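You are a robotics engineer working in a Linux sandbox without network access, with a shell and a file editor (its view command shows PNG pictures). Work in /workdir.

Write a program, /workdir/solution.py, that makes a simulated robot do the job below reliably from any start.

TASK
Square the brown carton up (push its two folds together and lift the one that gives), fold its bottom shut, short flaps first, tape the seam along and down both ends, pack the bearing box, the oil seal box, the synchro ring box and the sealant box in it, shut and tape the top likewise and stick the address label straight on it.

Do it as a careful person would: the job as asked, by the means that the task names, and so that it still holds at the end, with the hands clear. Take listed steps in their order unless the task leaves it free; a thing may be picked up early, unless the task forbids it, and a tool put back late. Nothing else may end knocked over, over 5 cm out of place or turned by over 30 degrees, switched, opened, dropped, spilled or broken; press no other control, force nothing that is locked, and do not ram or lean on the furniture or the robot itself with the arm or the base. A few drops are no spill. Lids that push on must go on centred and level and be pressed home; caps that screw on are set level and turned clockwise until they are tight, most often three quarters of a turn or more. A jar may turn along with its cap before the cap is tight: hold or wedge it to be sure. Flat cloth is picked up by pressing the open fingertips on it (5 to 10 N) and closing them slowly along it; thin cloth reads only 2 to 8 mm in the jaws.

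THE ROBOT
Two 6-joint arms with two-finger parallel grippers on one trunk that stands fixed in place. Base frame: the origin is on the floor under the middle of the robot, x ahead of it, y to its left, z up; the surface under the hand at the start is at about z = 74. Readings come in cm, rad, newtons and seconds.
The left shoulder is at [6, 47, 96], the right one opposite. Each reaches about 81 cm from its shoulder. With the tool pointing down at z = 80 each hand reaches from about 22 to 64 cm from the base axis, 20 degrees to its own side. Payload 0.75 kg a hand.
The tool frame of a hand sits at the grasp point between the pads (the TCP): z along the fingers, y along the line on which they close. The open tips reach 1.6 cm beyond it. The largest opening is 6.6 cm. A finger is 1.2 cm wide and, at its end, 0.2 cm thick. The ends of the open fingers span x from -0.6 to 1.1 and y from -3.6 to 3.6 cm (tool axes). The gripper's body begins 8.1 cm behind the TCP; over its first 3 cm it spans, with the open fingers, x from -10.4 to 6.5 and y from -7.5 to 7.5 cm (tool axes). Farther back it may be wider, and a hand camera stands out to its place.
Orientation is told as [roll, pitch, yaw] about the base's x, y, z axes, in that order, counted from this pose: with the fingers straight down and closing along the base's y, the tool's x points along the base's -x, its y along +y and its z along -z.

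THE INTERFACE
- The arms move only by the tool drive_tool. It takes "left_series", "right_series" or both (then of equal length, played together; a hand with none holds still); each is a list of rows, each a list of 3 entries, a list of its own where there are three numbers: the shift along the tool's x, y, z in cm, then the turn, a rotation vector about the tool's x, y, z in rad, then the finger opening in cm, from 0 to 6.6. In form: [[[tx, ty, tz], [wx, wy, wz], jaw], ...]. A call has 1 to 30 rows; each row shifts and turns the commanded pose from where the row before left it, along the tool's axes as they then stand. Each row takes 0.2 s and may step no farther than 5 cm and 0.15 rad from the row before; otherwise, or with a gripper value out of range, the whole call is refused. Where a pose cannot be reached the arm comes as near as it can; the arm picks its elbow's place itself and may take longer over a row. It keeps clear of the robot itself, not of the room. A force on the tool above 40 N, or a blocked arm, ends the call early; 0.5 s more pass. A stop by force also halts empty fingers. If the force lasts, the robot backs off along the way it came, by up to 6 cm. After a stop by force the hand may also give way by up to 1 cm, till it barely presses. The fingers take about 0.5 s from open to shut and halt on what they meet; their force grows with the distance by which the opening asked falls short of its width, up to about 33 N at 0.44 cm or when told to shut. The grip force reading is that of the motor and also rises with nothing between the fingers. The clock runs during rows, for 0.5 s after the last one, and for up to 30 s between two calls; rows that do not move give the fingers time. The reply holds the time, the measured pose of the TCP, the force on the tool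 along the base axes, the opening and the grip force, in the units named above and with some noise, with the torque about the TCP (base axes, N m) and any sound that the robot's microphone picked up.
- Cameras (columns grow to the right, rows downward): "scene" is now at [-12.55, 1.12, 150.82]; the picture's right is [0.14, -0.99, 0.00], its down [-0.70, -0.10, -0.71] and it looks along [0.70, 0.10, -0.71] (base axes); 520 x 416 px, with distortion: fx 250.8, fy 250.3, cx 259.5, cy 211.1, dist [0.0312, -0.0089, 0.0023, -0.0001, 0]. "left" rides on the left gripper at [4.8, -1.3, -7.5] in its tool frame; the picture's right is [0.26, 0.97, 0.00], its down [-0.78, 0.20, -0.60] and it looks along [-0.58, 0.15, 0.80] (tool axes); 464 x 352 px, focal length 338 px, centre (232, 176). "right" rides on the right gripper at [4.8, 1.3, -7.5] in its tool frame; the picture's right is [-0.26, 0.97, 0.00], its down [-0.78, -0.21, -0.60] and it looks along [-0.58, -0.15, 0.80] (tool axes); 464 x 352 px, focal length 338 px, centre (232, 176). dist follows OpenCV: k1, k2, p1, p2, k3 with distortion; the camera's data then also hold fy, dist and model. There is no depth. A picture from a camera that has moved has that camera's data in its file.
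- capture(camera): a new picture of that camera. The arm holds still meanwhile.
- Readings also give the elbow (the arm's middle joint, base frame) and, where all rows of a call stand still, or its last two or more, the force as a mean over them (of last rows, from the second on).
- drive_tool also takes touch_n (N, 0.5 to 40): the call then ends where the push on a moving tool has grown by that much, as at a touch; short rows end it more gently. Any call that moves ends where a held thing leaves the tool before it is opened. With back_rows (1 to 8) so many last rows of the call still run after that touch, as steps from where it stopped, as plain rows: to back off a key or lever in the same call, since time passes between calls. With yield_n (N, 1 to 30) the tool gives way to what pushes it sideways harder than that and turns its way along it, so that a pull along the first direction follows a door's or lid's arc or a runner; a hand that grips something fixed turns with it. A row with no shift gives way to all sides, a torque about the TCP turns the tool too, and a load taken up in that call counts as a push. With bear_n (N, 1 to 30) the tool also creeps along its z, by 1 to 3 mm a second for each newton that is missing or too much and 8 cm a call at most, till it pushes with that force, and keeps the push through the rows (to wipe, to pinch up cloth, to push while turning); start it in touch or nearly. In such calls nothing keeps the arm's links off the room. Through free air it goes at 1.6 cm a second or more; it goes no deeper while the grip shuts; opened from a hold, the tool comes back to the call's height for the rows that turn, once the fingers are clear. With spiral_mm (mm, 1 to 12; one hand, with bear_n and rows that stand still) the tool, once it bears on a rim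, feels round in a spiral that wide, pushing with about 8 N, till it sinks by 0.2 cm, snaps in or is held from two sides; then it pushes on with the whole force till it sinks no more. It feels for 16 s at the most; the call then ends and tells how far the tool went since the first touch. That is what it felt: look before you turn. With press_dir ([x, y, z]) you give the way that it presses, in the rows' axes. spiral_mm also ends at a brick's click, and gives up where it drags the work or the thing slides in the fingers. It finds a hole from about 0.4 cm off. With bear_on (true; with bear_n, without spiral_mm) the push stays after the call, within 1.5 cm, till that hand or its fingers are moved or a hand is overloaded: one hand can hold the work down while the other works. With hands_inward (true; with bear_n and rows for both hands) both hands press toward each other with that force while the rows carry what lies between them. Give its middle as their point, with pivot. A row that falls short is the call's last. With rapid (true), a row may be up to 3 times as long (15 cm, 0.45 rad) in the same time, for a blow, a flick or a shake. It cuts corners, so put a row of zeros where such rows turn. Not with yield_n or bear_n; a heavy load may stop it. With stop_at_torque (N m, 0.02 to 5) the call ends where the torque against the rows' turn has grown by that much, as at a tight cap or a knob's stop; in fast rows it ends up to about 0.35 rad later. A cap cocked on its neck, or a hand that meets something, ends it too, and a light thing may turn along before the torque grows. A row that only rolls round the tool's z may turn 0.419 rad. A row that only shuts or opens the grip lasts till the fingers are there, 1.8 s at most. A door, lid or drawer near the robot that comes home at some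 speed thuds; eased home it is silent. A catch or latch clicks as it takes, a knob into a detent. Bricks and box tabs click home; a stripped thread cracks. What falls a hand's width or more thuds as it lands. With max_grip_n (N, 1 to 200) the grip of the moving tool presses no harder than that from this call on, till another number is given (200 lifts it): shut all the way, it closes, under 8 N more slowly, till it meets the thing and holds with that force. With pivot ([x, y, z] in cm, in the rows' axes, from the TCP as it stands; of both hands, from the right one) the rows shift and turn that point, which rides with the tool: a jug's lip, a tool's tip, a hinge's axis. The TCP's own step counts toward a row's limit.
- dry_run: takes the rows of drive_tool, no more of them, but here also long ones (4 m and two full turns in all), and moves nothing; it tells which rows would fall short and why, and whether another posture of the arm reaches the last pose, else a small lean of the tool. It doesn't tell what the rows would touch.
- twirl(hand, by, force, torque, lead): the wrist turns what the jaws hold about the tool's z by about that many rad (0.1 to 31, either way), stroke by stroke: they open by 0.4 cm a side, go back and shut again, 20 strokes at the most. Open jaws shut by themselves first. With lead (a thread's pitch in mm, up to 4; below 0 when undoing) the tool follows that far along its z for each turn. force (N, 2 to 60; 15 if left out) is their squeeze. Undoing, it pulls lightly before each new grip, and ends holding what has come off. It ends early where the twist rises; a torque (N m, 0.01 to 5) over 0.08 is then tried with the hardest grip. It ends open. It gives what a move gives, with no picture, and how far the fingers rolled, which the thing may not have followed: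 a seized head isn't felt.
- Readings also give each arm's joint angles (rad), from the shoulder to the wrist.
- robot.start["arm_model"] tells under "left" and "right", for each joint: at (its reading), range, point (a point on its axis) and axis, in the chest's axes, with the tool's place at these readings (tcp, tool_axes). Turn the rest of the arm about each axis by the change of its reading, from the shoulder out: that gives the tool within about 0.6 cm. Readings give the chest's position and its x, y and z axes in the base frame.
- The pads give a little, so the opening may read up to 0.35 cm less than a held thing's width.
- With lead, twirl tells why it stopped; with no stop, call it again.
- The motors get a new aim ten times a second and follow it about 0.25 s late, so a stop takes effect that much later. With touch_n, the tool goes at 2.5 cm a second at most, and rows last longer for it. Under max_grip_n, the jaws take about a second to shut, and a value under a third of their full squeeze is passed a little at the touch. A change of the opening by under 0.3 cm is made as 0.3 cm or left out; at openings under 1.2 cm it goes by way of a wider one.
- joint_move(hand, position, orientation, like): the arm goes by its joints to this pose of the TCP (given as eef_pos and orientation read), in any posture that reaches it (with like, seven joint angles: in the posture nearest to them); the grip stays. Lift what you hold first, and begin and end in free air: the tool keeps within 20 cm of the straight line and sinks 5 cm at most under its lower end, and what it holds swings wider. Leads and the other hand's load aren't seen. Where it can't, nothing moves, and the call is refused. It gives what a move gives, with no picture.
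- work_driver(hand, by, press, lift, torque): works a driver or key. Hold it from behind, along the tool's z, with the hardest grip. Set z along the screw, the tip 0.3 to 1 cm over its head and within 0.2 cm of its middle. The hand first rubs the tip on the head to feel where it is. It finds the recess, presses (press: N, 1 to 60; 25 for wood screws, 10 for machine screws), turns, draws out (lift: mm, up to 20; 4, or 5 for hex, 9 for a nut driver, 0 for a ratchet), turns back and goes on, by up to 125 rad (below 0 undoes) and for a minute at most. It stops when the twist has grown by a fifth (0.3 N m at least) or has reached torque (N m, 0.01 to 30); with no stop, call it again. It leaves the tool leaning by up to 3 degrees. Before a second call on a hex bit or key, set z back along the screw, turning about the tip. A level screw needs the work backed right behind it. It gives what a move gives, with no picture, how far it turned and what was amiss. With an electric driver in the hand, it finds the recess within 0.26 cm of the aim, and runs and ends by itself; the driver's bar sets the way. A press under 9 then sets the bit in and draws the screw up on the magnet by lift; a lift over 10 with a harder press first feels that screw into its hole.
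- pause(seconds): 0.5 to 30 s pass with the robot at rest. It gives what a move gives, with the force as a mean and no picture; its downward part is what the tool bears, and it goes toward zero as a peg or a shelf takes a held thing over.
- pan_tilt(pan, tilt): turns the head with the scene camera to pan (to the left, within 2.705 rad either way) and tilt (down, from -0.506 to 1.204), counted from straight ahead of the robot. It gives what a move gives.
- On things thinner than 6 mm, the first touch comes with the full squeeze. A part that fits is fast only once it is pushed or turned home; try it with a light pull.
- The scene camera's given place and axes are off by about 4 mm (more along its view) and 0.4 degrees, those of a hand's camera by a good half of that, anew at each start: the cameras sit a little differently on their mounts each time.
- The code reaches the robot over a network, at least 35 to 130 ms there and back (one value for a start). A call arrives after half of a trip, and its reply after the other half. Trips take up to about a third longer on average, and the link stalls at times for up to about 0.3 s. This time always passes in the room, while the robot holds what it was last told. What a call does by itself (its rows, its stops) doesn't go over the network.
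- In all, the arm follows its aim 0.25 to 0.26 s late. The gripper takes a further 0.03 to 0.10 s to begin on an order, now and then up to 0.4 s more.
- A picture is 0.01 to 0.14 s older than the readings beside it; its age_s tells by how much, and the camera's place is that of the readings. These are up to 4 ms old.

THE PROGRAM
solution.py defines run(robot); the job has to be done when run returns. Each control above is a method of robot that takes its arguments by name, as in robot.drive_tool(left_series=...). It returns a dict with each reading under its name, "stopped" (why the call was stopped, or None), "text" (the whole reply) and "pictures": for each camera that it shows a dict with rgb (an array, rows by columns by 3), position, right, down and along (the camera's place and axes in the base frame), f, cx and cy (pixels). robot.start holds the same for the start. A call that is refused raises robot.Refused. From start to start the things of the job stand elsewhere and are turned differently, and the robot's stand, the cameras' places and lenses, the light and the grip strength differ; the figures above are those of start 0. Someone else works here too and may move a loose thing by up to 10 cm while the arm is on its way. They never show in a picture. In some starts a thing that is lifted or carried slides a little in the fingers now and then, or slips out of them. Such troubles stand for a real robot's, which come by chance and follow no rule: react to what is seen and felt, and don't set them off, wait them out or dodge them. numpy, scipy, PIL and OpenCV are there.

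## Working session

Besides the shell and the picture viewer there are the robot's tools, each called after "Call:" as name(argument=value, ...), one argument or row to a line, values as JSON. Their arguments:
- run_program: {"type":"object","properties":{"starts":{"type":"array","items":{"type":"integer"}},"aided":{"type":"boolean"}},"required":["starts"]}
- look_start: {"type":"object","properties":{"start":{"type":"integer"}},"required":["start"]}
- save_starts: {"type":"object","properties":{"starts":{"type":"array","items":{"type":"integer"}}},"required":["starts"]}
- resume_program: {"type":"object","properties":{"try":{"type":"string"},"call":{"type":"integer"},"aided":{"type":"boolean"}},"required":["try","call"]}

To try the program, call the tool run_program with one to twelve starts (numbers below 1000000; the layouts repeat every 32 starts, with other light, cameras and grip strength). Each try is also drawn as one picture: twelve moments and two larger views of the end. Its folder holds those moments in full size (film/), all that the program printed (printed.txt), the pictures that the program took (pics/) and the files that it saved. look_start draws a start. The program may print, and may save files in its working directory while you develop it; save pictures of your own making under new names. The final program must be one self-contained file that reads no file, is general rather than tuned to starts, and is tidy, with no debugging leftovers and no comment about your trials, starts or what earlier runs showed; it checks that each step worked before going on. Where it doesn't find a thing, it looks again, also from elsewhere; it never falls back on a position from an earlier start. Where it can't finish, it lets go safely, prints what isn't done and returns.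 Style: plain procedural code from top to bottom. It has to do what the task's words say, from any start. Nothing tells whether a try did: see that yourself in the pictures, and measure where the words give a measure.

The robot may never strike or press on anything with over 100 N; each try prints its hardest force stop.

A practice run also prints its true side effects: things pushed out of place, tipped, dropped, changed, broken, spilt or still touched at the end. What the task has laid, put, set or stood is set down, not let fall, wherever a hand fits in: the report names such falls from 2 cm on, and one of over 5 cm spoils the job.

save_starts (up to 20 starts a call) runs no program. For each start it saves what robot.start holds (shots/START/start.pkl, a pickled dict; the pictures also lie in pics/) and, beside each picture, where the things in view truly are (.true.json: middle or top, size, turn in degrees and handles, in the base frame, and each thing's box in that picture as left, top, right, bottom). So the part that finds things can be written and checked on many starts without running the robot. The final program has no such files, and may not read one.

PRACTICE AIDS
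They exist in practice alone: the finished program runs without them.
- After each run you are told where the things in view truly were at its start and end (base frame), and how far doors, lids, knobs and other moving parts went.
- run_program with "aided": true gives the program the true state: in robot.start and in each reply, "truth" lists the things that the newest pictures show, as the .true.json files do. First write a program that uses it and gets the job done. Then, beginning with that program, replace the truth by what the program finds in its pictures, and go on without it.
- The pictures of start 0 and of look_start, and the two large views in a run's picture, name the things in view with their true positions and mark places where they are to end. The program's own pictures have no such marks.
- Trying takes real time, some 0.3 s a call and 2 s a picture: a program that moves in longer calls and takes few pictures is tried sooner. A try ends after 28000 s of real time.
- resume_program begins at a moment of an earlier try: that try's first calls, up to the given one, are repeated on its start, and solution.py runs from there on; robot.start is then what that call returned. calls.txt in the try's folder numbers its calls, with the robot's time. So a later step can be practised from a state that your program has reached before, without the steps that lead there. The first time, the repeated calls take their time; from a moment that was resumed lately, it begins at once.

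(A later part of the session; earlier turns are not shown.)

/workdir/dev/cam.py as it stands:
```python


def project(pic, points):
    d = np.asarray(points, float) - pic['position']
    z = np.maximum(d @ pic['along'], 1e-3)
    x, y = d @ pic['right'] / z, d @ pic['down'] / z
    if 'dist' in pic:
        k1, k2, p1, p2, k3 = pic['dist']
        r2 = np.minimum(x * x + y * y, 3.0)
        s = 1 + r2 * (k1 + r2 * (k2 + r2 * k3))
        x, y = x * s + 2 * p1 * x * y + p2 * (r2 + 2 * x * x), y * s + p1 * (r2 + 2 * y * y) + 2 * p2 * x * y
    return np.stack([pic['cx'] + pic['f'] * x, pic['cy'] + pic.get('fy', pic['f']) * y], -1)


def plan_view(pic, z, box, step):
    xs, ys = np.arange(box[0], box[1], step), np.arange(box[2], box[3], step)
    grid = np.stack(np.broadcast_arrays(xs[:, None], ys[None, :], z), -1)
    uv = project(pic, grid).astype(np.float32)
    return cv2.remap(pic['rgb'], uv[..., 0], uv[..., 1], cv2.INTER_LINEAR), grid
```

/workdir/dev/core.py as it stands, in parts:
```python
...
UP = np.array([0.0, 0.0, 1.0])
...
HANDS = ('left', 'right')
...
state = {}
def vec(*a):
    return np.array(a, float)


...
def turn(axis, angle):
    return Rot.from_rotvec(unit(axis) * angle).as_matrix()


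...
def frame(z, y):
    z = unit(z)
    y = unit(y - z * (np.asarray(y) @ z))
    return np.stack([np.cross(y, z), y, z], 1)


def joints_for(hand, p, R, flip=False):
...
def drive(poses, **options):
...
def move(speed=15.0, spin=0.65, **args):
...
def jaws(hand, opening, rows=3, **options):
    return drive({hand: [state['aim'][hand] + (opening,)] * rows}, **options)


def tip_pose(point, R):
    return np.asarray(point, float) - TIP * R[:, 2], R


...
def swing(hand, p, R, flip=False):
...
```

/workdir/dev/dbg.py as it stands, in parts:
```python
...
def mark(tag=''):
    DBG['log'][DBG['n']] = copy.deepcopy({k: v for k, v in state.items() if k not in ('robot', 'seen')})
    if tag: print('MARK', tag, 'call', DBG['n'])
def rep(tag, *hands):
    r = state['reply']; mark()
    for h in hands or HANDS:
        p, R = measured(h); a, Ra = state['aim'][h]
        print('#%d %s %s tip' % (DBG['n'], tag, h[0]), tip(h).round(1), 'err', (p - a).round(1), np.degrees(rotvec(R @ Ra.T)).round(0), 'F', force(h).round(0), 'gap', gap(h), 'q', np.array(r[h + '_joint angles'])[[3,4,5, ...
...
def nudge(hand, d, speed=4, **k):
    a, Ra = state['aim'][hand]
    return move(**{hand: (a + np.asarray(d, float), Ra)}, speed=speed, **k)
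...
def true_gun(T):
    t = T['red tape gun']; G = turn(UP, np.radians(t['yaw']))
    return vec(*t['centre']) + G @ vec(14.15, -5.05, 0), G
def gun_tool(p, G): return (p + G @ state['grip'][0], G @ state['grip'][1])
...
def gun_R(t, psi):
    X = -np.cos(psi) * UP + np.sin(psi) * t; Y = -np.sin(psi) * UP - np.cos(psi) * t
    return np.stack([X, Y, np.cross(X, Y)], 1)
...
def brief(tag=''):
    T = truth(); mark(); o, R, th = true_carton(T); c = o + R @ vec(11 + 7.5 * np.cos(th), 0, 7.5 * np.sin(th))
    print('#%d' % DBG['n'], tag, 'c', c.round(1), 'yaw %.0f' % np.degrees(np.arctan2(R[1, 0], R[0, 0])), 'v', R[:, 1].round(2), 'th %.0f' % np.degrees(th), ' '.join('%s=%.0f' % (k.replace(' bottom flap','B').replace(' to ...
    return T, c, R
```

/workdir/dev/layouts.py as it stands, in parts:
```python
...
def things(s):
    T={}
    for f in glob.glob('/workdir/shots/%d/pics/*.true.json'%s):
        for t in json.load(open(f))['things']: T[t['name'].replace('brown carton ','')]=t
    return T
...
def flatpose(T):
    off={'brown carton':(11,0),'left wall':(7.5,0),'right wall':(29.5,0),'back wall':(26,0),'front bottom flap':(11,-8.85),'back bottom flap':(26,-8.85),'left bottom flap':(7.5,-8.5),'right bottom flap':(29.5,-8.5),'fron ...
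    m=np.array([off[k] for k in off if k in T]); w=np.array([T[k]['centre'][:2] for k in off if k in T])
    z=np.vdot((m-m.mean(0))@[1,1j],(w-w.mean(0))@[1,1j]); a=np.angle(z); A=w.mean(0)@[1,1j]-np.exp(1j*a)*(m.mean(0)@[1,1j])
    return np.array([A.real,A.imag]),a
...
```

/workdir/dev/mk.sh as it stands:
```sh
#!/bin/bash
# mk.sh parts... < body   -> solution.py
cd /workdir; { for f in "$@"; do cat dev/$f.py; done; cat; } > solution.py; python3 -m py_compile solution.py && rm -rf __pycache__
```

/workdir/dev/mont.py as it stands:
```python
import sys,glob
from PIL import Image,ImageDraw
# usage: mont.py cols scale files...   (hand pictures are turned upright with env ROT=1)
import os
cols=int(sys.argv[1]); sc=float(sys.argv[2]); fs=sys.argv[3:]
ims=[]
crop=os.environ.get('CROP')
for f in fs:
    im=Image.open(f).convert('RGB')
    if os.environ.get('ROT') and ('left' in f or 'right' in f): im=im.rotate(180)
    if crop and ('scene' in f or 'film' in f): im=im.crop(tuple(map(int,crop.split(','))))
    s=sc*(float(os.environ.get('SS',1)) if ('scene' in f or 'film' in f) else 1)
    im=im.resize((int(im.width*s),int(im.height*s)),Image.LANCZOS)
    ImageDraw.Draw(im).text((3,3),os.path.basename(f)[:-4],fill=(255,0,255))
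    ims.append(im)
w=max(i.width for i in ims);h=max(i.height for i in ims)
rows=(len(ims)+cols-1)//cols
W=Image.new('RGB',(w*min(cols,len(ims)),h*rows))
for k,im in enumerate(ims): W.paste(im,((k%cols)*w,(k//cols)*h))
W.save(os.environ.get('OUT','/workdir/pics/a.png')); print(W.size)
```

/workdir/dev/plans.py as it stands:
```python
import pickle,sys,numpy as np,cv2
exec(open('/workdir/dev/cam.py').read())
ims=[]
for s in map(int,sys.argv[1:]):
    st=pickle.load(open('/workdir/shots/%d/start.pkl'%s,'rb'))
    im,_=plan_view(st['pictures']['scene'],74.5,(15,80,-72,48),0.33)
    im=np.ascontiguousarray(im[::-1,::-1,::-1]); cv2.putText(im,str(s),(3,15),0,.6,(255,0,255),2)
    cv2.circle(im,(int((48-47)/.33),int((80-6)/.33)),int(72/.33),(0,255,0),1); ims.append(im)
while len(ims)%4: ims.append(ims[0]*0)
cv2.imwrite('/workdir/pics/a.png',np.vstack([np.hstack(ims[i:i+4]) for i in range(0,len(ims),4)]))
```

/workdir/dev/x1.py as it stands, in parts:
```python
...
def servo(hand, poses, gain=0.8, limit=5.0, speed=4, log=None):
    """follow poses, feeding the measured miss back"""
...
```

View /workdir/pics/a.png

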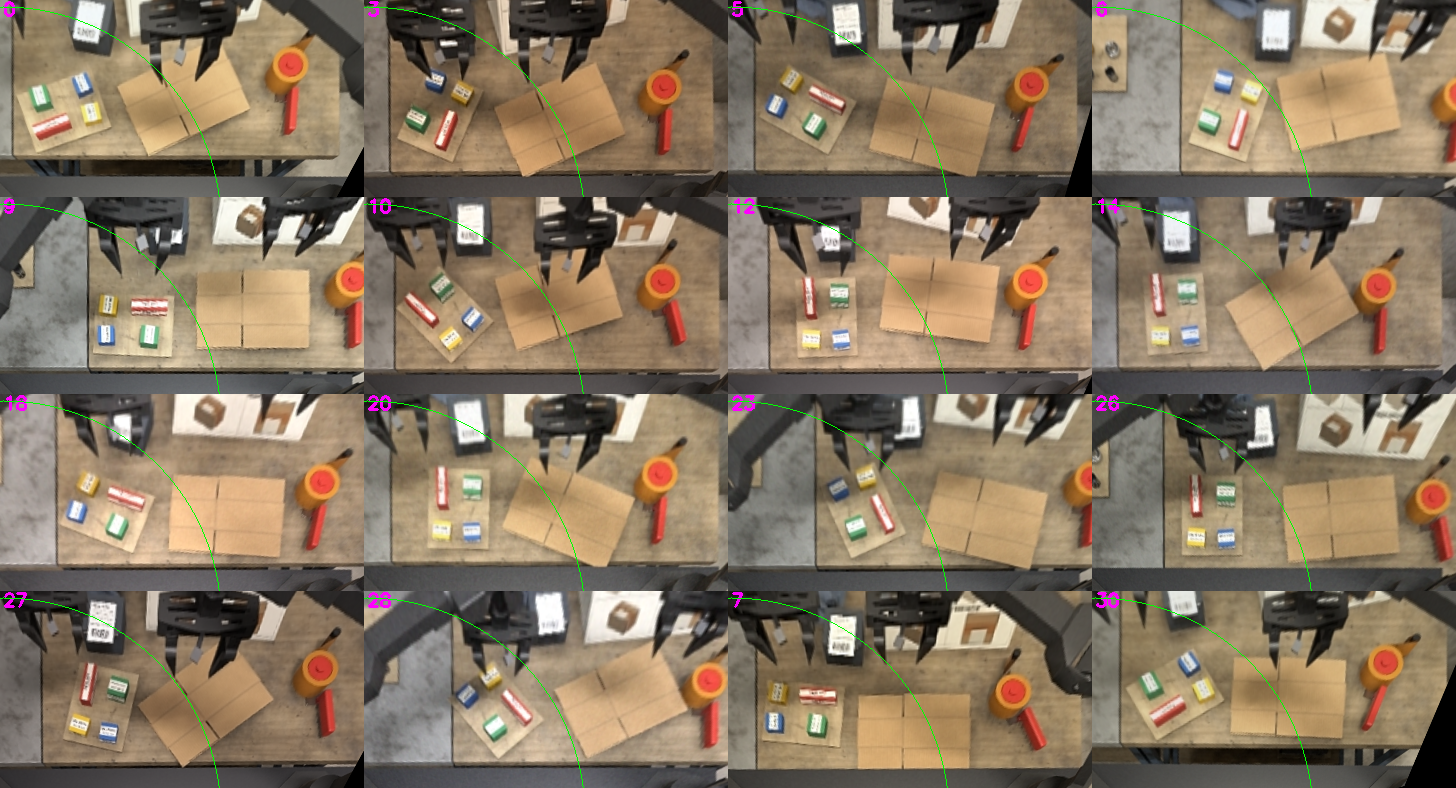

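```bash
cd /workdir
sed -n '/^FROM *= *([0-9]/,$p' runs/018_start15/solution.py | cut -c1-200; cut -c1-150 runs/018_start15/printed.txt | tail -20
```

```text
#9 left off TRUTH backW=57 leftW=123 rightW=123 [([41.3, -13.5, 81.8], -87.0, None), ([45.7, -13.3, 74.2], -87.0, 0)]
#10 d125 r tip [ 44.1 -14.   85.7] err [-0.4 -0.3  0.1] [-0.  0.  0.] F [-7. -6.  1.] gap 5.0 q [ 1.6  0.4  0.9 -1.2] 
#11  TRUTH backW=48 leftW=132 rightW=132 [([41.3, -13.2, 81.8], -87.0, None), ([45.7, -12.9, 74.2], -87.0, 0)]
#12 d135 r tip [ 44.8 -12.3  85.1] err [ 0.3 -0.6  1.1] [ 0. -0. -1.] F [ -7. -10.  12.] gap 5.0 q [ 1.5  0.4  0.9 -1.1] 
#13  TRUTH backW=45 leftW=135 rightW=135 [([41.8, -12.2, 81.8], -87.0, None), ([46.2, -11.9, 74.2], -87.0, 0)]
#14 d145 r tip [ 45.8 -10.5  85.1] err [ 1.3 -0.6  3.2] [ 2. -2. -1.] F [-13. -16.  28.] gap 5.08 q [ 1.4  0.4  0.9 -1.1] 
#15  TRUTH backW=45 leftW=135 rightW=135 [([42.7, -10.4, 81.8], -87.0, None), ([47.2, -10.1, 74.2], -87.0, 0)]
#16 d135 r tip [ 44.3 -12.3  84.8] err [-0.2  0.6 -0.1] [ 0.  0. -0.] F [7. 6. 1.] gap 5.0 q [ 1.5  0.4  0.9 -1.2] 
#17  TRUTH backW=45 frontB=1 leftW=135 rightW=135 [([41.6, -11.6, 81.8], -86.0, None), ([46.0, -11.3, 74.2], -86.0, 0)]
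#18 d125 r tip [ 44.4 -14.8  85.7] err [-0.1  0.1 -0.8] [-0.  1. -0.] F [10.  6. -4.] gap 5.0 q [ 1.6  0.4  0.9 -1.2] 
#19  TRUTH backW=55 frontB=1 leftW=125 rightW=125 [([41.6, -11.6, 81.8], -86.0, None), ([46.0, -11.3, 74.2], -86.0, 0)]
#20 d110 r tip [ 44.5 -18.3  87.6] err [ 0.   0.  -0.7] [-0.  1.  0.] F [ 9.  6. -2.] gap 5.0 q [ 1.6  0.4  1.  -1.2] 
#21  TRUTH backW=71 leftW=109 rightW=109 [([41.5, -11.6, 81.8], -86.0, None), ([46.0, -11.3, 74.2], -86.0, 0)]
#22 d100 r tip [ 44.5 -20.8  88.4] err [ 0.   0.2 -0.7] [-0.  0.  0.] F [10.  5. -2.] gap 5.0 q [ 1.7  0.4  1.  -1.3] 
#23  TRUTH backW=81 leftW=99 rightW=99 [([41.5, -11.6, 81.8], -86.0, None), ([46.0, -11.3, 74.2], -86.0, 0)]
#24 d90 r tip [ 44.4 -23.3  88.5] err [-0.   0.2 -0.8] [-0.  1.  0.] F [10.  4. -3.] gap 5.0 q [ 1.7  0.4  1.  -1.4] 
#25  TRUTH backW=90 leftW=90 rightW=90 [([41.5, -11.6, 81.8], -86.0, None), ([46.0, -11.3, 74.2], -86.0, 0)]
#26 d75 r tip [ 44.4 -27.3  88.2] err [-0.   0.1 -0.6] [-0.  1.  0.] F [ 9.  4. -2.] gap 5.0 q [ 1.8  0.4  1.  -1.5] 
#27  TRUTH backW=91 leftW=89 rightW=89 [([41.5, -11.6, 81.8], -86.0, None), ([46.0, -11.3, 74.2], -86.0, 0), ([44.9, -40.4, 76.9], 0.0, 0)]
#28 10s TRUTH backW=91 leftW=89 rightW=89 [([41.5, -11.6, 81.8], -86.0, None), ([46.0, -11.3, 74.2], -86.0, 0), ([44.9, -40.4, 76.9], 0.0, 0)]
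```

```bash
cd /workdir; sed -n '/^FROM *= *([0-9]/,$p' runs/047_start15/solution.py | cut -c1-260; cut -c1-200 runs/047_start15/printed.txt | tail -24; sed -n '/^FROM *= *([0-9]/,$p' runs/048_start15/solution.py | cut -c1-260; tail -1 runs/052_start15/calls.txt
```

```text
FROM=(45,122)
def main(robot):
    T,c,R=brief('held'); f=-R[:,0]; state['box']=(c,f); state['off']={}
    nominal_grip(0); state['grip']=(vec(-18.4,3.3,-0.7),state['grip'][1])
    p,G=true_gun({'red tape gun':{'centre':(44.9,-40.4,76.9),'yaw':0}}); g=gun_tool(p,G)
    swing('right',g[0]+16*UP,g[1]); jaws('right',5)
    servo('right',[(g[0]+z*UP,g[1]) for z in (5,4,1.5,0)],speed=8); rep('at','right')
    jaws('right',0,5)
    robot.pan_tilt(pan=-0.3,tilt=0.85)
    P=p-2.9*UP
    def piv(a,up=0):
        a=np.radians(a); H=G@turn([0,1,0],a)@turn([1,0,0],a)
        return gun_tool(P+(1.3*np.sqrt(1-H[2,2]**2)+up)*UP+2.9*H[:,2],H)
    for a in (12,24,36,48,60):
        servo('right',[piv(a)],speed=8); T=truth(); print(a,gun_in_hand(T) if 'red tape gun' in T else '',state['off']['right'][0],joints('right'))
    t=-f; top=c+5.4*UP; G1=gun_R(t,np.radians(-10))
    move(right=[piv(68,4),gun_tool(vec(54,-36,92),G1),gun_tool(top+14*f+5*UP,G1)],speed=10)
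    T=truth(); true_grip(T); tape_st('hover'); mark('hover')
#123 held c [ 40.4 -13.8  86.6] yaw -177 v [-0.  0. -1.] th 88 backB=90 frontB=87 leftB=90 rightB=90 
#129 at r tip [ 40.5 -42.1  74.5] err [-0.3  0.2 -0.1] [0. 1. 0.] F [-0.  1.  3.] gap 5.0 q [2.1 0.  0.6 0.1] 
12 (array([-4.6,  2. , -1. ]), array([ 4.8,  0.2, -1. ]), 17) [0.58 0.03 0.45] [ 0.01  0.44  1.91  0.23  1.02 -0.11]
24 (array([-4.6,  2.1, -0.9]), array([ 4.8,  0.3, -1.3]), 35) [0.59 0.05 0.79] [-0.1   0.55  1.63  0.38  1.43 -0.14]
36 (array([-4.5,  2.2, -0.7]), array([ 4.8,  0.3, -1.7]), 53) [0.55 0.13 0.88] [-0.18  0.7   1.33  0.53  1.79 -0.02]
48 (array([-4.3,  2.2, -0.8]), array([ 4.9,  0.3, -1.9]), 68) [0.47 0.04 1.07] [-0.23  0.89  1.03  0.76  2.06  0.23]
60 (array([-4.2,  2.1, -0.7]), array([ 5.1,  0.1, -1.9]), 81) [ 0.32 -0.08  1.16] [-0.27  1.08  0.73  1.07  2.19  0.62]
grip [-18.03   2.85  -1.21] tau 7.0
#144 hover nom [13.7  1.4  3.5] true [13.8  1.5  3.5] off [ 0.3 -0.1  1.2] F [-14.  -5.  -6.] q [1.6 1.3 1.3] box [ 0.3 -0.  -0. ] [87, 90]  
MARK hover call 144
FROM=(47,144)
def main(robot):
    c,f=state['box']; t=-f; top=c+5.4*UP; n=np.cross(UP,f)
    S=lambda s,z,psi=-10: gun_tool(top+s*f+z*UP,gun_R(t,np.radians(psi))); st=tape_st
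    servo('right',[S(14.5,z) for z in (2,-2,-4,-5,-5)]); st('beside')
    servo('right',[S(s,-5) for s in (13.2,12,11.2)]); st('wall')
    servo('right',[S(11.2,z) for z in (-4,-3,-2,-1,0)]); st('up')
    servo('right',[S(11.2,.7),S(10.5,1.1,-12),S(9.5,1.1,-14),S(8.5,.9,-16)]); st('over')
    servo('right',[S(7.5,.8,-18),S(6,.7,-20),S(4.5,.6,-22),S(3,.6,-22),S(1.5,.6,-22)]); st('top')
    a,Ra=state['aim']['left']; R2=tilted('left',np.arctan2(-n[1],-n[0]),1.2)
    move(left=[(a+6*UP,Ra),(a+7*UP+7.5*n,R2)],speed=6); st('left off')
    move(left=[(a+7.5*n,R2)],speed=6); st('left on'); rep('','left')
    servo('right',[S(s,.4,p) for s,p in ((0,-26),(-2,-30),(-4,-34),(-6,-38),(-8,-42),(-10,-46),(-11,-48))]); st('top')
    servo('right',[S(s,z,-50) for s,z in ((-12,.3),(-12.5,-.5),(-12,-1.5),(-11.6,-2.5))]); st('edge')
    servo('right',[S(s,z,-50) for s,z in ((-11.4,-3.5),(-11.4,-4.5),(-11.4,-5.5))]); st('down')
    mark('down')
223 241.1 s capture
```

```bash
cd /workdir; dev/mk.sh core dbg x1 <<'EOF'
FROM=(52,223)
def main(robot):
    c,f=state['box']; t=-f; top=c+5.4*UP; n=np.cross(UP,f)
    p,G=true_gun({'red tape gun':{'centre':(44.9,-40.4,76.9),'yaw':0}}); P=p-2.9*UP
    def piv(a,up=0):
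        a=np.radians(a); H=G@turn([0,1,0],a)@turn([1,0,0],a)
        return gun_tool(P+(1.3*np.sqrt(1-H[2,2]**2)+up)*UP+2.9*H[:,2],H)
    a,Ra=state['aim']['left']
    move(right=[gun_tool(vec(27,-26,93),gun_R(t,-.6)),gun_tool(vec(42,-38,88),gun_R(t,-.3)),piv(48,5)],left=(a+10*UP,Ra),speed=10); rep('over','right')
    state['grip']=(vec(-18.4,3.3,-0.7),np.diag([-1.,1,-1])); state['off']={}
    servo('right',[piv(48,2),piv(48,.3),piv(36,.3),piv(24,.3),piv(12,.3),piv(0,.3)],speed=8); rep('down','right')
    jaws('right',5.5); nudge('right',14*UP,speed=10); 
    T,c,R=brief('gun down'); print(T.get('red tape gun')); mark('free')
    f=-R[:,0]; n=np.cross(UP,f); pitch=np.radians(28); q=c-3*UP
    def H(h,d,z,roll):
        s=1 if h=='left' else -1; zz=-s*n*np.cos(pitch)-UP*np.sin(pitch)
        return tip_pose(q+s*n*(7.85+d)+z*UP,frame(zz,np.cross(UP,zz))@turn(UP,s*roll))
    for r in (-np.pi/2,0,np.pi/2): print(joints_for('left',*H('left',0,0,r)),joints_for('right',*H('right',0,0,r)))
    r0=-np.pi/2
    swing('left',*H('left',5,6,r0)); swing('right',*H('right',5,6,r0))
    move(left=[H('left',2,0,r0)+(0,),H('left',0,0,r0)],right=[H('right',2,0,r0)+(0,),H('right',0,0,r0)],speed=8); rep('at'); brief()
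    move(left=H('left',-1.5,0,r0),right=H('right',-1.5,0,r0),speed=4); rep('sq'); brief()
    move(left=H('left',-1.5,8,r0),right=H('right',-1.5,8,r0),speed=6); rep('up'); brief()
    for k in (1,2,3,4):
        r=r0+k*np.pi/4; move(left=H('left',-1.5,8,r),right=H('right',-1.5,8,r)); brief('r%d'%k)
    rep('rolled')
EOF
```

```text
(no output)
```

Call:
resume_program(
  try="052_start15",
  call=223,
  aided=true,
)

```text
start 15: the program ran to its end; ended at 275 s after 26 calls; force stops 0; side effects: sp carton is still touched; sp carton back is still touched; picture: runs/057_start15/film.png
truly, at the start (base frame, cm): brown carton middle [42.5, -2.5, 74.2], turned -90.0 degrees; bearing box middle [33.5, 17.7, 76.0], turned -86.0 degrees; brown carton inside top [38.0, -2.5, 81.8], turned -90.0 degrees; oil seal box middle [33.8, 27.3, 75.9], turned -95.0 degrees; synchro ring box middle [47.5, 17.7, 76.4], turned -93.0 degrees; sealant box middle [47.0, 27.3, 76.3], turned 2.0 degrees; address label middle [63.4, 18.0, 81.5], turned -90.0 degrees; order board middle [42.0, 22.5, 74.4], turned -90.0 degrees; brown carton left bottom flap middle [34.0, 1.0, 74.8], turned to 0.0 degrees (shut 90.0, open 0.0); brown carton front bottom flap middle [33.6, -2.5, 74.2], turned to 0.0 degrees (shut 90.0, open 0.0); brown carton back bottom flap middle [33.6, -17.5, 75.1], turned to 0.0 degrees (shut 90.0, open 0.0); brown carton left wall middle [42.5, 1.0, 74.8], turned to 2.0 degrees (shut 90.0, open 0.0); brown carton back wall middle [42.5, -17.5, 75.1], turned to 178.0 degrees (shut 90.0, open 0.0); brown carton left top flap middle [51.0, 1.0, 74.8], turned to 0.0 degrees (shut 90.0, open 0.0); label feeder middle [66.0, 18.0, 77.7],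 turned -90.0 degrees; brown carton front top flap middle [51.4, -2.5, 74.2], turned to 0.0 degrees (shut 90.0, open 0.0)
truly, at the end (base frame, cm): brown carton middle [40.5, -5.7, 86.6], turned 178.0 degrees; bearing box middle [34.3, 18.4, 76.0], turned -82.0 degrees; brown carton inside top [40.2, -13.4, 91.1], turned 178.0 degrees; oil seal box middle [34.0, 27.9, 75.9], turned -91.0 degrees; synchro ring box middle [48.8, 20.3, 76.4], turned -85.0 degrees; sealant box middle [47.1, 28.8, 76.3], turned 6.0 degrees; address label middle [63.4, 18.0, 81.5], turned -90.0 degrees; brown carton back wall middle [39.4, -21.1, 86.6], turned to 92.2 degrees (shut 90.0, open 0.0); brown carton front bottom flap middle [40.4, -9.5, 91.7], turned to 89.8 degrees (shut 90.0, open 0.0); brown carton back bottom flap middle [39.5, -17.2, 91.7], turned to 89.8 degrees (shut 90.0, open 0.0); brown carton right bottom flap middle [32.6, -13.2, 91.3], turned to 89.7 degrees (shut 90.0, open 0.0); brown carton right wall middle [28.8, -13.0, 86.6], turned to 87.8 degrees (shut 90.0, open 0.0); brown carton right top flap middle [28.8, -12.9, 78.2], turned to -0.0 degrees (shut 90.0, open 0.0); red tape gun middle [46.2, -41.0, 76.9], turned 0.0 degrees; order board middle [42.4, 23.7, 74.4], turned -86.0 degrees; carton leaflet middle [74.0, -18.0, 87.3], turned -90.0 degrees
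truly, parts that move: brown carton left bottom flap turns from 90 (shut) to 0 (open) degrees: 0 at the start, 0 to 0 on the way, 0 at the end; brown carton front bottom flap turns from 90 (shut) to 0 (open) degrees: 0 at the start, 0 to 89.8 on the way, 89.8 at the end; brown carton back bottom flap turns from 90 (shut) to 0 (open) degrees: 0 at the start, 0 to 90 on the way, 89.8 at the end; brown carton left wall turns from 90 (shut) to 0 (open) degrees: 2 at the start, 2 to 2 on the way, 2 at the end; brown carton back wall turns from 90 (shut) to 0 (open) degrees: 178 at the start, 92.2 to 178 on the way, 92.2 at the end; brown carton left top flap turns from 90 (shut) to 0 (open) degrees: 0 at the start, 0 to 0 on the way, 0 at the end; brown carton front top flap turns from 90 (shut) to 0 (open) degrees: 0 at the start, 0 to 1.1 on the way, 0.8 at the end; brown carton right bottom flap turns from 90 (shut) to 0 (open) degrees: 89.7 at the start, 89.7 to 89.7 on the way, 89.7 at the end
r r tip [ 48.5 -43.3  94.1] err [-0.3  0.3 -0.8] [-1.  3. -1.] F [-13.   4.  -4.] gap 2.2 q [1.2 0.7 2.  0.3] 
#230 down r tip [ 41.  -42.2  75.7] err [-0.3  0.3 -0.4] [ 0.  1. -0.] F [ 5.  1. -2.] gap 2.16 q [2.1 0.  0.6 0.1] 
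#233 gun down c [ 40.4 -13.9  86.6] yaw -177 v [-0.  0. -1.] th 88 backB=90 frontB=90 rightB=90 
{'name': 'red tape gun', 'centre': [46.2, -41.0, 76.9], 'size': [30.7, 12.5, 5.8], 'yaw': 0.0, 'tilt': 0, 'foot_top_z': [74.0, 79.8], 'handles': [[36.9, -42.7, 76.9]]}
MARK free call 233
[-0.8   0.76  1.54 -1.73  0.62  0.59 47.34] [ 0.17  0.52  2.05  1.38  1.1  -0.93 36.46]
[-0.8   0.76  1.54 -1.73  0.62  2.16 47.34] [ 0.17  0.52  2.05  1.38  1.1  -2.5  36.46]
[-0.8   0.76  1.54 -1.73  0.62 -2.56 47.34] [ 0.17  0.52  2.05  1.38  1.1   2.22 36.46]
#236 at l tip [39.5 -5.5 82.7] err [-0.4  0.5 -0.9] [1. 1. 0.] F [-5.  6.  2.] gap 0.0 q [ 1.6  1.7  0.6 -0.6] 
#236 at r tip [ 40.3 -22.   83.3] err [-0.4 -0.2 -0.4] [-0.  1.  1.] F [-4. -2.  3.] gap 0.0 q [ 2.1  1.4  1.1 -0.9] 
#237  c [ 40.4 -13.9  86.6] yaw -177 v [-0.  0. -1.] th 88 backB=90 frontB=90 rightB=90 
#238 sq l tip [40.8 -6.2 82.3] err [ 0.8  1.4 -1.3] [1. 1. 1.] F [-7. 13.  3.] gap 0.0 q [ 1.5  1.7  0.6 -0.5] 
#238 sq r tip [ 40.7 -21.5  83. ] err [ 0.  -1.3 -0.6] [-1.  1. -1.] F [-6. -8.  4.] gap 0.0 q [ 2.1  1.4  1.1 -0.9] 
#239  c [ 40.4 -13.6  86.6] yaw -178 v [-0.  0. -1.] th 88 backB=90 frontB=90 rightB=90 
#240 up l tip [40.7 -6.1 88.4] err [ 0.7  1.4 -3.2] [2. 2. 2.] F [ 1.  4. -6.] gap 0.0 q [ 1.5  1.5  0.6 -0.2] 
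#240 up r tip [ 40.8 -21.4  90.1] err [ 0.1 -1.2 -1.5] [-1.  2. -1.] F [-0. -4. -6.] gap 0.0 q [ 2.   1.3  1.1 -0.7] 
#241  c [ 40.4 -13.5  86.6] yaw -178 v [-0.  0. -1.] th 88 backB=90 frontB=90 rightB=90 
#243 r1 c [ 40.  -13.3  86.6] yaw 178 v [-0.  0. -1.] th 88 backB=90 frontB=90 rightB=90 
#245 r2 c [ 40.  -13.4  86.7] yaw 178 v [ 0. -0. -1.] th 88 backB=90 frontB=90 rightB=90 
#247 r3 c [ 40.  -13.4  86.6] yaw 178 v [ 0. -0. -1.] th 88 backB=90 frontB=90 rightB=90 
OUT OF REACH ['right hand out of reach, approached as far as the arm can: row 1 (row 1: joint 6 at its end (1 is at the shoulder); short by 0.2 cm and 0.07 rad)']
#249 r4 c [ 40.  -13.4  86.6] yaw 178 v [-0.  0. -1.] th 88 backB=90 frontB=90 rightB=90 
#249 rolled l tip [41.2 -6.1 89.1] err [ 1.2  1.4 -2.5] [-0. 35. 20.] F [ 2.  2. -3.] gap 0.0 q [ 1.5  1.4  0.6 -2.7] 
#249 rolled r tip [ 40.9 -21.4  90.3] err [ 0.2 -1.2 -1.3] [ -3.  39. -21.] F [-3. -6. -5.] gap 0.0 q [ 2.   1.3  1.1 -3.1]
```

```bash
cd /workdir
dev/mk.sh core dbg x1 <<'EOF'
FROM=(57,237)
def main(robot):
    T,c,R=brief()
    f=-R[:,0]; n=np.cross(UP,f); pitch=np.radians(28); q=c-3*UP
    def H(h,d,z,roll):
        s=1 if h=='left' else -1; zz=-s*n*np.cos(pitch)-UP*np.sin(pitch)
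        return tip_pose(q+s*n*(7.85+d)+z*UP,frame(zz,np.cross(UP,zz))@turn(UP,s*roll))
    r0=-np.pi/2
    move(left=H('left',-.5,0.7,r0),right=H('right',-.5,0.3,r0),speed=4); rep('touch')
    def both(d,n=5,**k):
        P={h:[(state['aim'][h][0]+d*i/n,state['aim'][h][1],None) for i in range(1,n+1)] for h in HANDS}
        drive(P,**k); print([l for l in state['reply']['text'].split('\n') if ':' not in l[:24] or 'note' in l][:4])
    both(vec(0,0,0),10,bear_n=8,hands_inward=True); rep('sq'); brief()
    both(vec(0,0,4),8,bear_n=8,hands_inward=True); rep('up'); brief()
    both(vec(0,0,4),8,bear_n=8,hands_inward=True); rep('up'); brief()
EOF
```

```text
(no output)
```

Call:
resume_program(
  try="057_start15",
  call=237,
  aided=true,
)

```text
start 15: the program ran to its end; ended at 273 s after 8 calls; force stops 0; side effects: sp carton is still touched; sp carton back is still touched; picture: runs/058_start15/film.png
truly, at the start (base frame, cm): brown carton middle [42.5, -2.5, 74.2], turned -90.0 degrees; bearing box middle [33.5, 17.7, 76.0], turned -86.0 degrees; brown carton inside top [38.0, -2.5, 81.8], turned -90.0 degrees; oil seal box middle [33.8, 27.3, 75.9], turned -95.0 degrees; synchro ring box middle [47.5, 17.7, 76.4], turned -93.0 degrees; sealant box middle [47.0, 27.3, 76.3], turned 2.0 degrees; address label middle [63.4, 18.0, 81.5], turned -90.0 degrees; order board middle [42.0, 22.5, 74.4], turned -90.0 degrees; brown carton left bottom flap middle [34.0, 1.0, 74.8], turned to 0.0 degrees (shut 90.0, open 0.0); brown carton front bottom flap middle [33.6, -2.5, 74.2], turned to 0.0 degrees (shut 90.0, open 0.0); brown carton back bottom flap middle [33.6, -17.5, 75.1], turned to 0.0 degrees (shut 90.0, open 0.0); brown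 carton left wall middle [42.5, 1.0, 74.8], turned to 2.0 degrees (shut 90.0, open 0.0); brown carton back wall middle [42.5, -17.5, 75.1], turned to 178.0 degrees (shut 90.0, open 0.0); brown carton left top flap middle [51.0, 1.0, 74.8], turned to 0.0 degrees (shut 90.0, open 0.0); label feeder middle [66.0, 18.0, 77.7], turned -90.0 degrees; brown carton front top flap middle [51.4, -2.5, 74.2], turned to 0.0 degrees (shut 90.0, open 0.0)
truly, at the end (base frame, cm): brown carton middle [41.6, -5.8, 89.1], turned 178.0 degrees; bearing box middle [34.3, 18.4, 76.0], turned -82.0 degrees; brown carton inside top [39.9, -12.9, 94.1], turned 178.0 degrees; oil seal box middle [34.0, 27.9, 75.9], turned -91.0 degrees; synchro ring box middle [48.8, 20.3, 76.4], turned -85.0 degrees; sealant box middle [47.1, 28.8, 76.3], turned 6.0 degrees; address label middle [63.4, 18.0, 81.5], turned -90.0 degrees; brown carton back wall middle [40.2, -21.1, 90.5], turned to 92.2 degrees (shut 90.0, open 0.0); brown carton back bottom flap middle [39.0, -16.7, 95.0], turned to 89.8 degrees (shut 90.0, open 0.0); brown carton front bottom flap middle [39.9, -9.0, 94.3], turned to 89.8 degrees (shut 90.0, open 0.0); brown carton back top flap middle [42.7, -22.0, 82.1], turned to 1.0 degrees (shut 90.0, open 0.0); brown carton right bottom flap middle [32.5, -12.8, 92.2], turned to 89.7 degrees (shut 90.0, open 0.0); brown carton right wall middle [30.2, -13.1, 86.6], turned to 87.8 degrees (shut 90.0, open 0.0); brown carton right top flap middle [32.5, -14.1, 78.5], turned to -0.0 degrees (shut 90.0, open 0.0); red tape gun middle [46.2, -41.0, 76.9], turned 0.0 degrees; order board middle [42.4, 23.7, 74.4], turned -86.0 degrees
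truly, parts that move: brown carton left bottom flap turns from 90 (shut) to 0 (open) degrees: 0 at the start, 0 to 0 on the way, 0 at the end; brown carton front bottom flap turns from 90 (shut) to 0 (open) degrees: 0 at the start, 0 to 89.8 on the way, 89.8 at the end; brown carton back bottom flap turns from 90 (shut) to 0 (open) degrees: 0 at the start, 0 to 89.9 on the way, 89.8 at the end; brown carton left wall turns from 90 (shut) to 0 (open) degrees: 2 at the start, 2 to 2 on the way, 2 at the end; brown carton back wall turns from 90 (shut) to 0 (open) degrees: 178 at the start, 92.2 to 178 on the way, 92.2 at the end; brown carton left top flap turns from 90 (shut) to 0 (open) degrees: 0 at the start, 0 to 0 on the way, 0 at the end; brown carton front top flap turns from 90 (shut) to 0 (open) degrees: 0 at the start, 0 to 1 on the way, 0.6 at the end; brown carton right bottom flap turns from 90 (shut) to 0 (open) degrees: 89.7 at the start, 89.7 to 89.7 on the way, 89.7 at the end
#238  c [ 40.4 -13.9  86.6] yaw -177 v [-0.  0. -1.] th 88 backB=90 frontB=90 rightB=90 
#239 touch l tip [39.7 -6.  83.2] err [-0.2  0.5 -1.1] [1. 1. 0.] F [-4.  5.  2.] gap 0.0 q [ 1.5  1.7  0.6 -0.6] 
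#239 touch r tip [ 40.3 -21.5  83.3] err [-0.5 -0.3 -0.7] [-0.  1.  0.] F [-4. -1.  1.] gap 0.0 q [ 2.1  1.4  1.1 -0.9] 
["left joints allow a turn about the tool's z of: [2.443, -3.491]", "right joints allow a turn about the tool's z of: [3.84, -2.094]"]
#240 sq l tip [41.3 -6.2 82.9] err [ 1.4  0.3 -1.4] [1. 1. 2.] F [-6. 12.  3.] gap 0.0 q [ 1.5  1.7  0.6 -0.5] 
#240 sq r tip [ 41.  -21.5  83.2] err [ 0.2 -0.3 -0.7] [-1.  1. -2.] F [-5. -8.  2.] gap 0.0 q [ 2.   1.4  1.1 -0.9] 
#241  c [ 40.5 -13.6  86.6] yaw -179 v [ 0.  0. -1.] th 88 backB=90 frontB=90 rightB=90 
["left joints allow a turn about the tool's z of: [2.618, -3.316]", "right joints allow a turn about the tool's z of: [3.84, -2.269]"]
#242 up l tip [42.3 -6.2 84.3] err [ 2.3  0.3 -3.9] [3. 2. 3.] F [ 1. 11. -7.] gap 0.0 q [ 1.4  1.5  0.6 -0.3] 
#242 up r tip [ 41.5 -21.4  86.3] err [ 0.7 -0.2 -1.6] [-1.  2. -3.] F [ -2. -12.  -5.] gap 0.0 q [ 2.   1.4  1.1 -0.8] 
#243  c [ 40.2 -13.4  86.9] yaw 179 v [-0.   -0.03 -1.  ] th 88 backB=90 frontB=90 rightB=90 
["left joints allow a turn about the tool's z of: [2.967, -3.142]", "right joints allow a turn about the tool's z of: [3.665, -2.269]"]
#244 up l tip [43.6 -6.3 87.6] err [ 3.6  0.2 -4.7] [4. 2. 4.] F [ 2. 12. -8.] gap 0.0 q [ 1.4  1.4  0.6 -0.1] 
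#244 up r tip [ 42.3 -21.4  90.2] err [ 1.4 -0.1 -1.7] [-1.  2. -5.] F [ -2. -16.  -4.] gap 0.0 q [ 2.   1.3  1.1 -0.6] 
#245  c [ 40.9 -13.4  89.8] yaw 178 v [ 0.28 -0.11 -0.95] th 88 backB=90 frontB=90 rightB=90
```

```bash
cd /workdir; CROP=150,160,380,330 SS=2.2 python3 dev/mont.py 2 1 runs/058_start15/pics/*scene.png
```

```text
(1012, 1122)
```

View /workdir/pics/a.png

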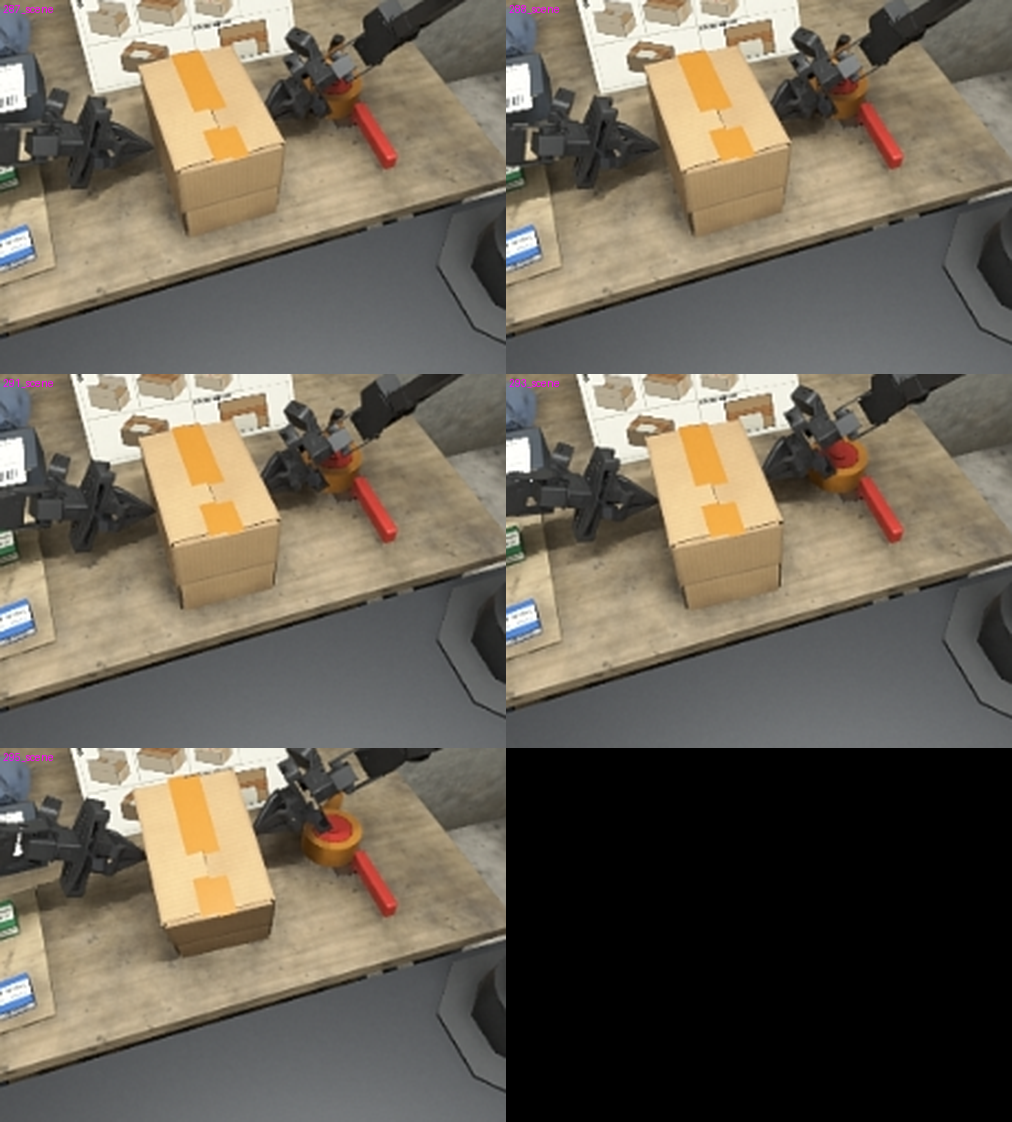

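```bash
cd /workdir; ls runs/057_start15/film runs/052_start15/film; python3 -c "
from PIL import Image; import glob
print(Image.open(sorted(glob.glob('runs/057_start15/film/*'))[0]).size)"; grep -n "^22[0-9]" runs/057_start15/calls.txt; python3 dev/mont.py 3 1 $(ls runs/052_start15/film/* | tail -3) $(ls runs/057_start15/film/* | head -3)
```

```text
runs/052_start15/film:
00_199s.png
01_210s.png
02_221s.png
03_223s.png
04_227s.png
05_229s.png
06_232s.png
07_234s.png
08_235s.png
09_238s.png
10_241s.png
11_241s.png

runs/057_start15/film:
00_222s.png
01_235s.png
02_241s.png
03_255s.png
04_258s.png
05_264s.png
06_267s.png
07_270s.png
08_272s.png
09_274s.png
10_275s.png
11_275s.png
(640, 400)
220:220 237.9 s capture
221:221 239.7 s drive_tool
222:222 241.0 s drive_tool
223:223 241.1 s capture
224:224 247.4 s drive_tool
225:225 248.4 s drive_tool
226:226 249.2 s drive_tool
227:227 250.6 s drive_tool
228:228 252.0 s drive_tool
229:229 253.4 s drive_tool
(1920, 800)
```

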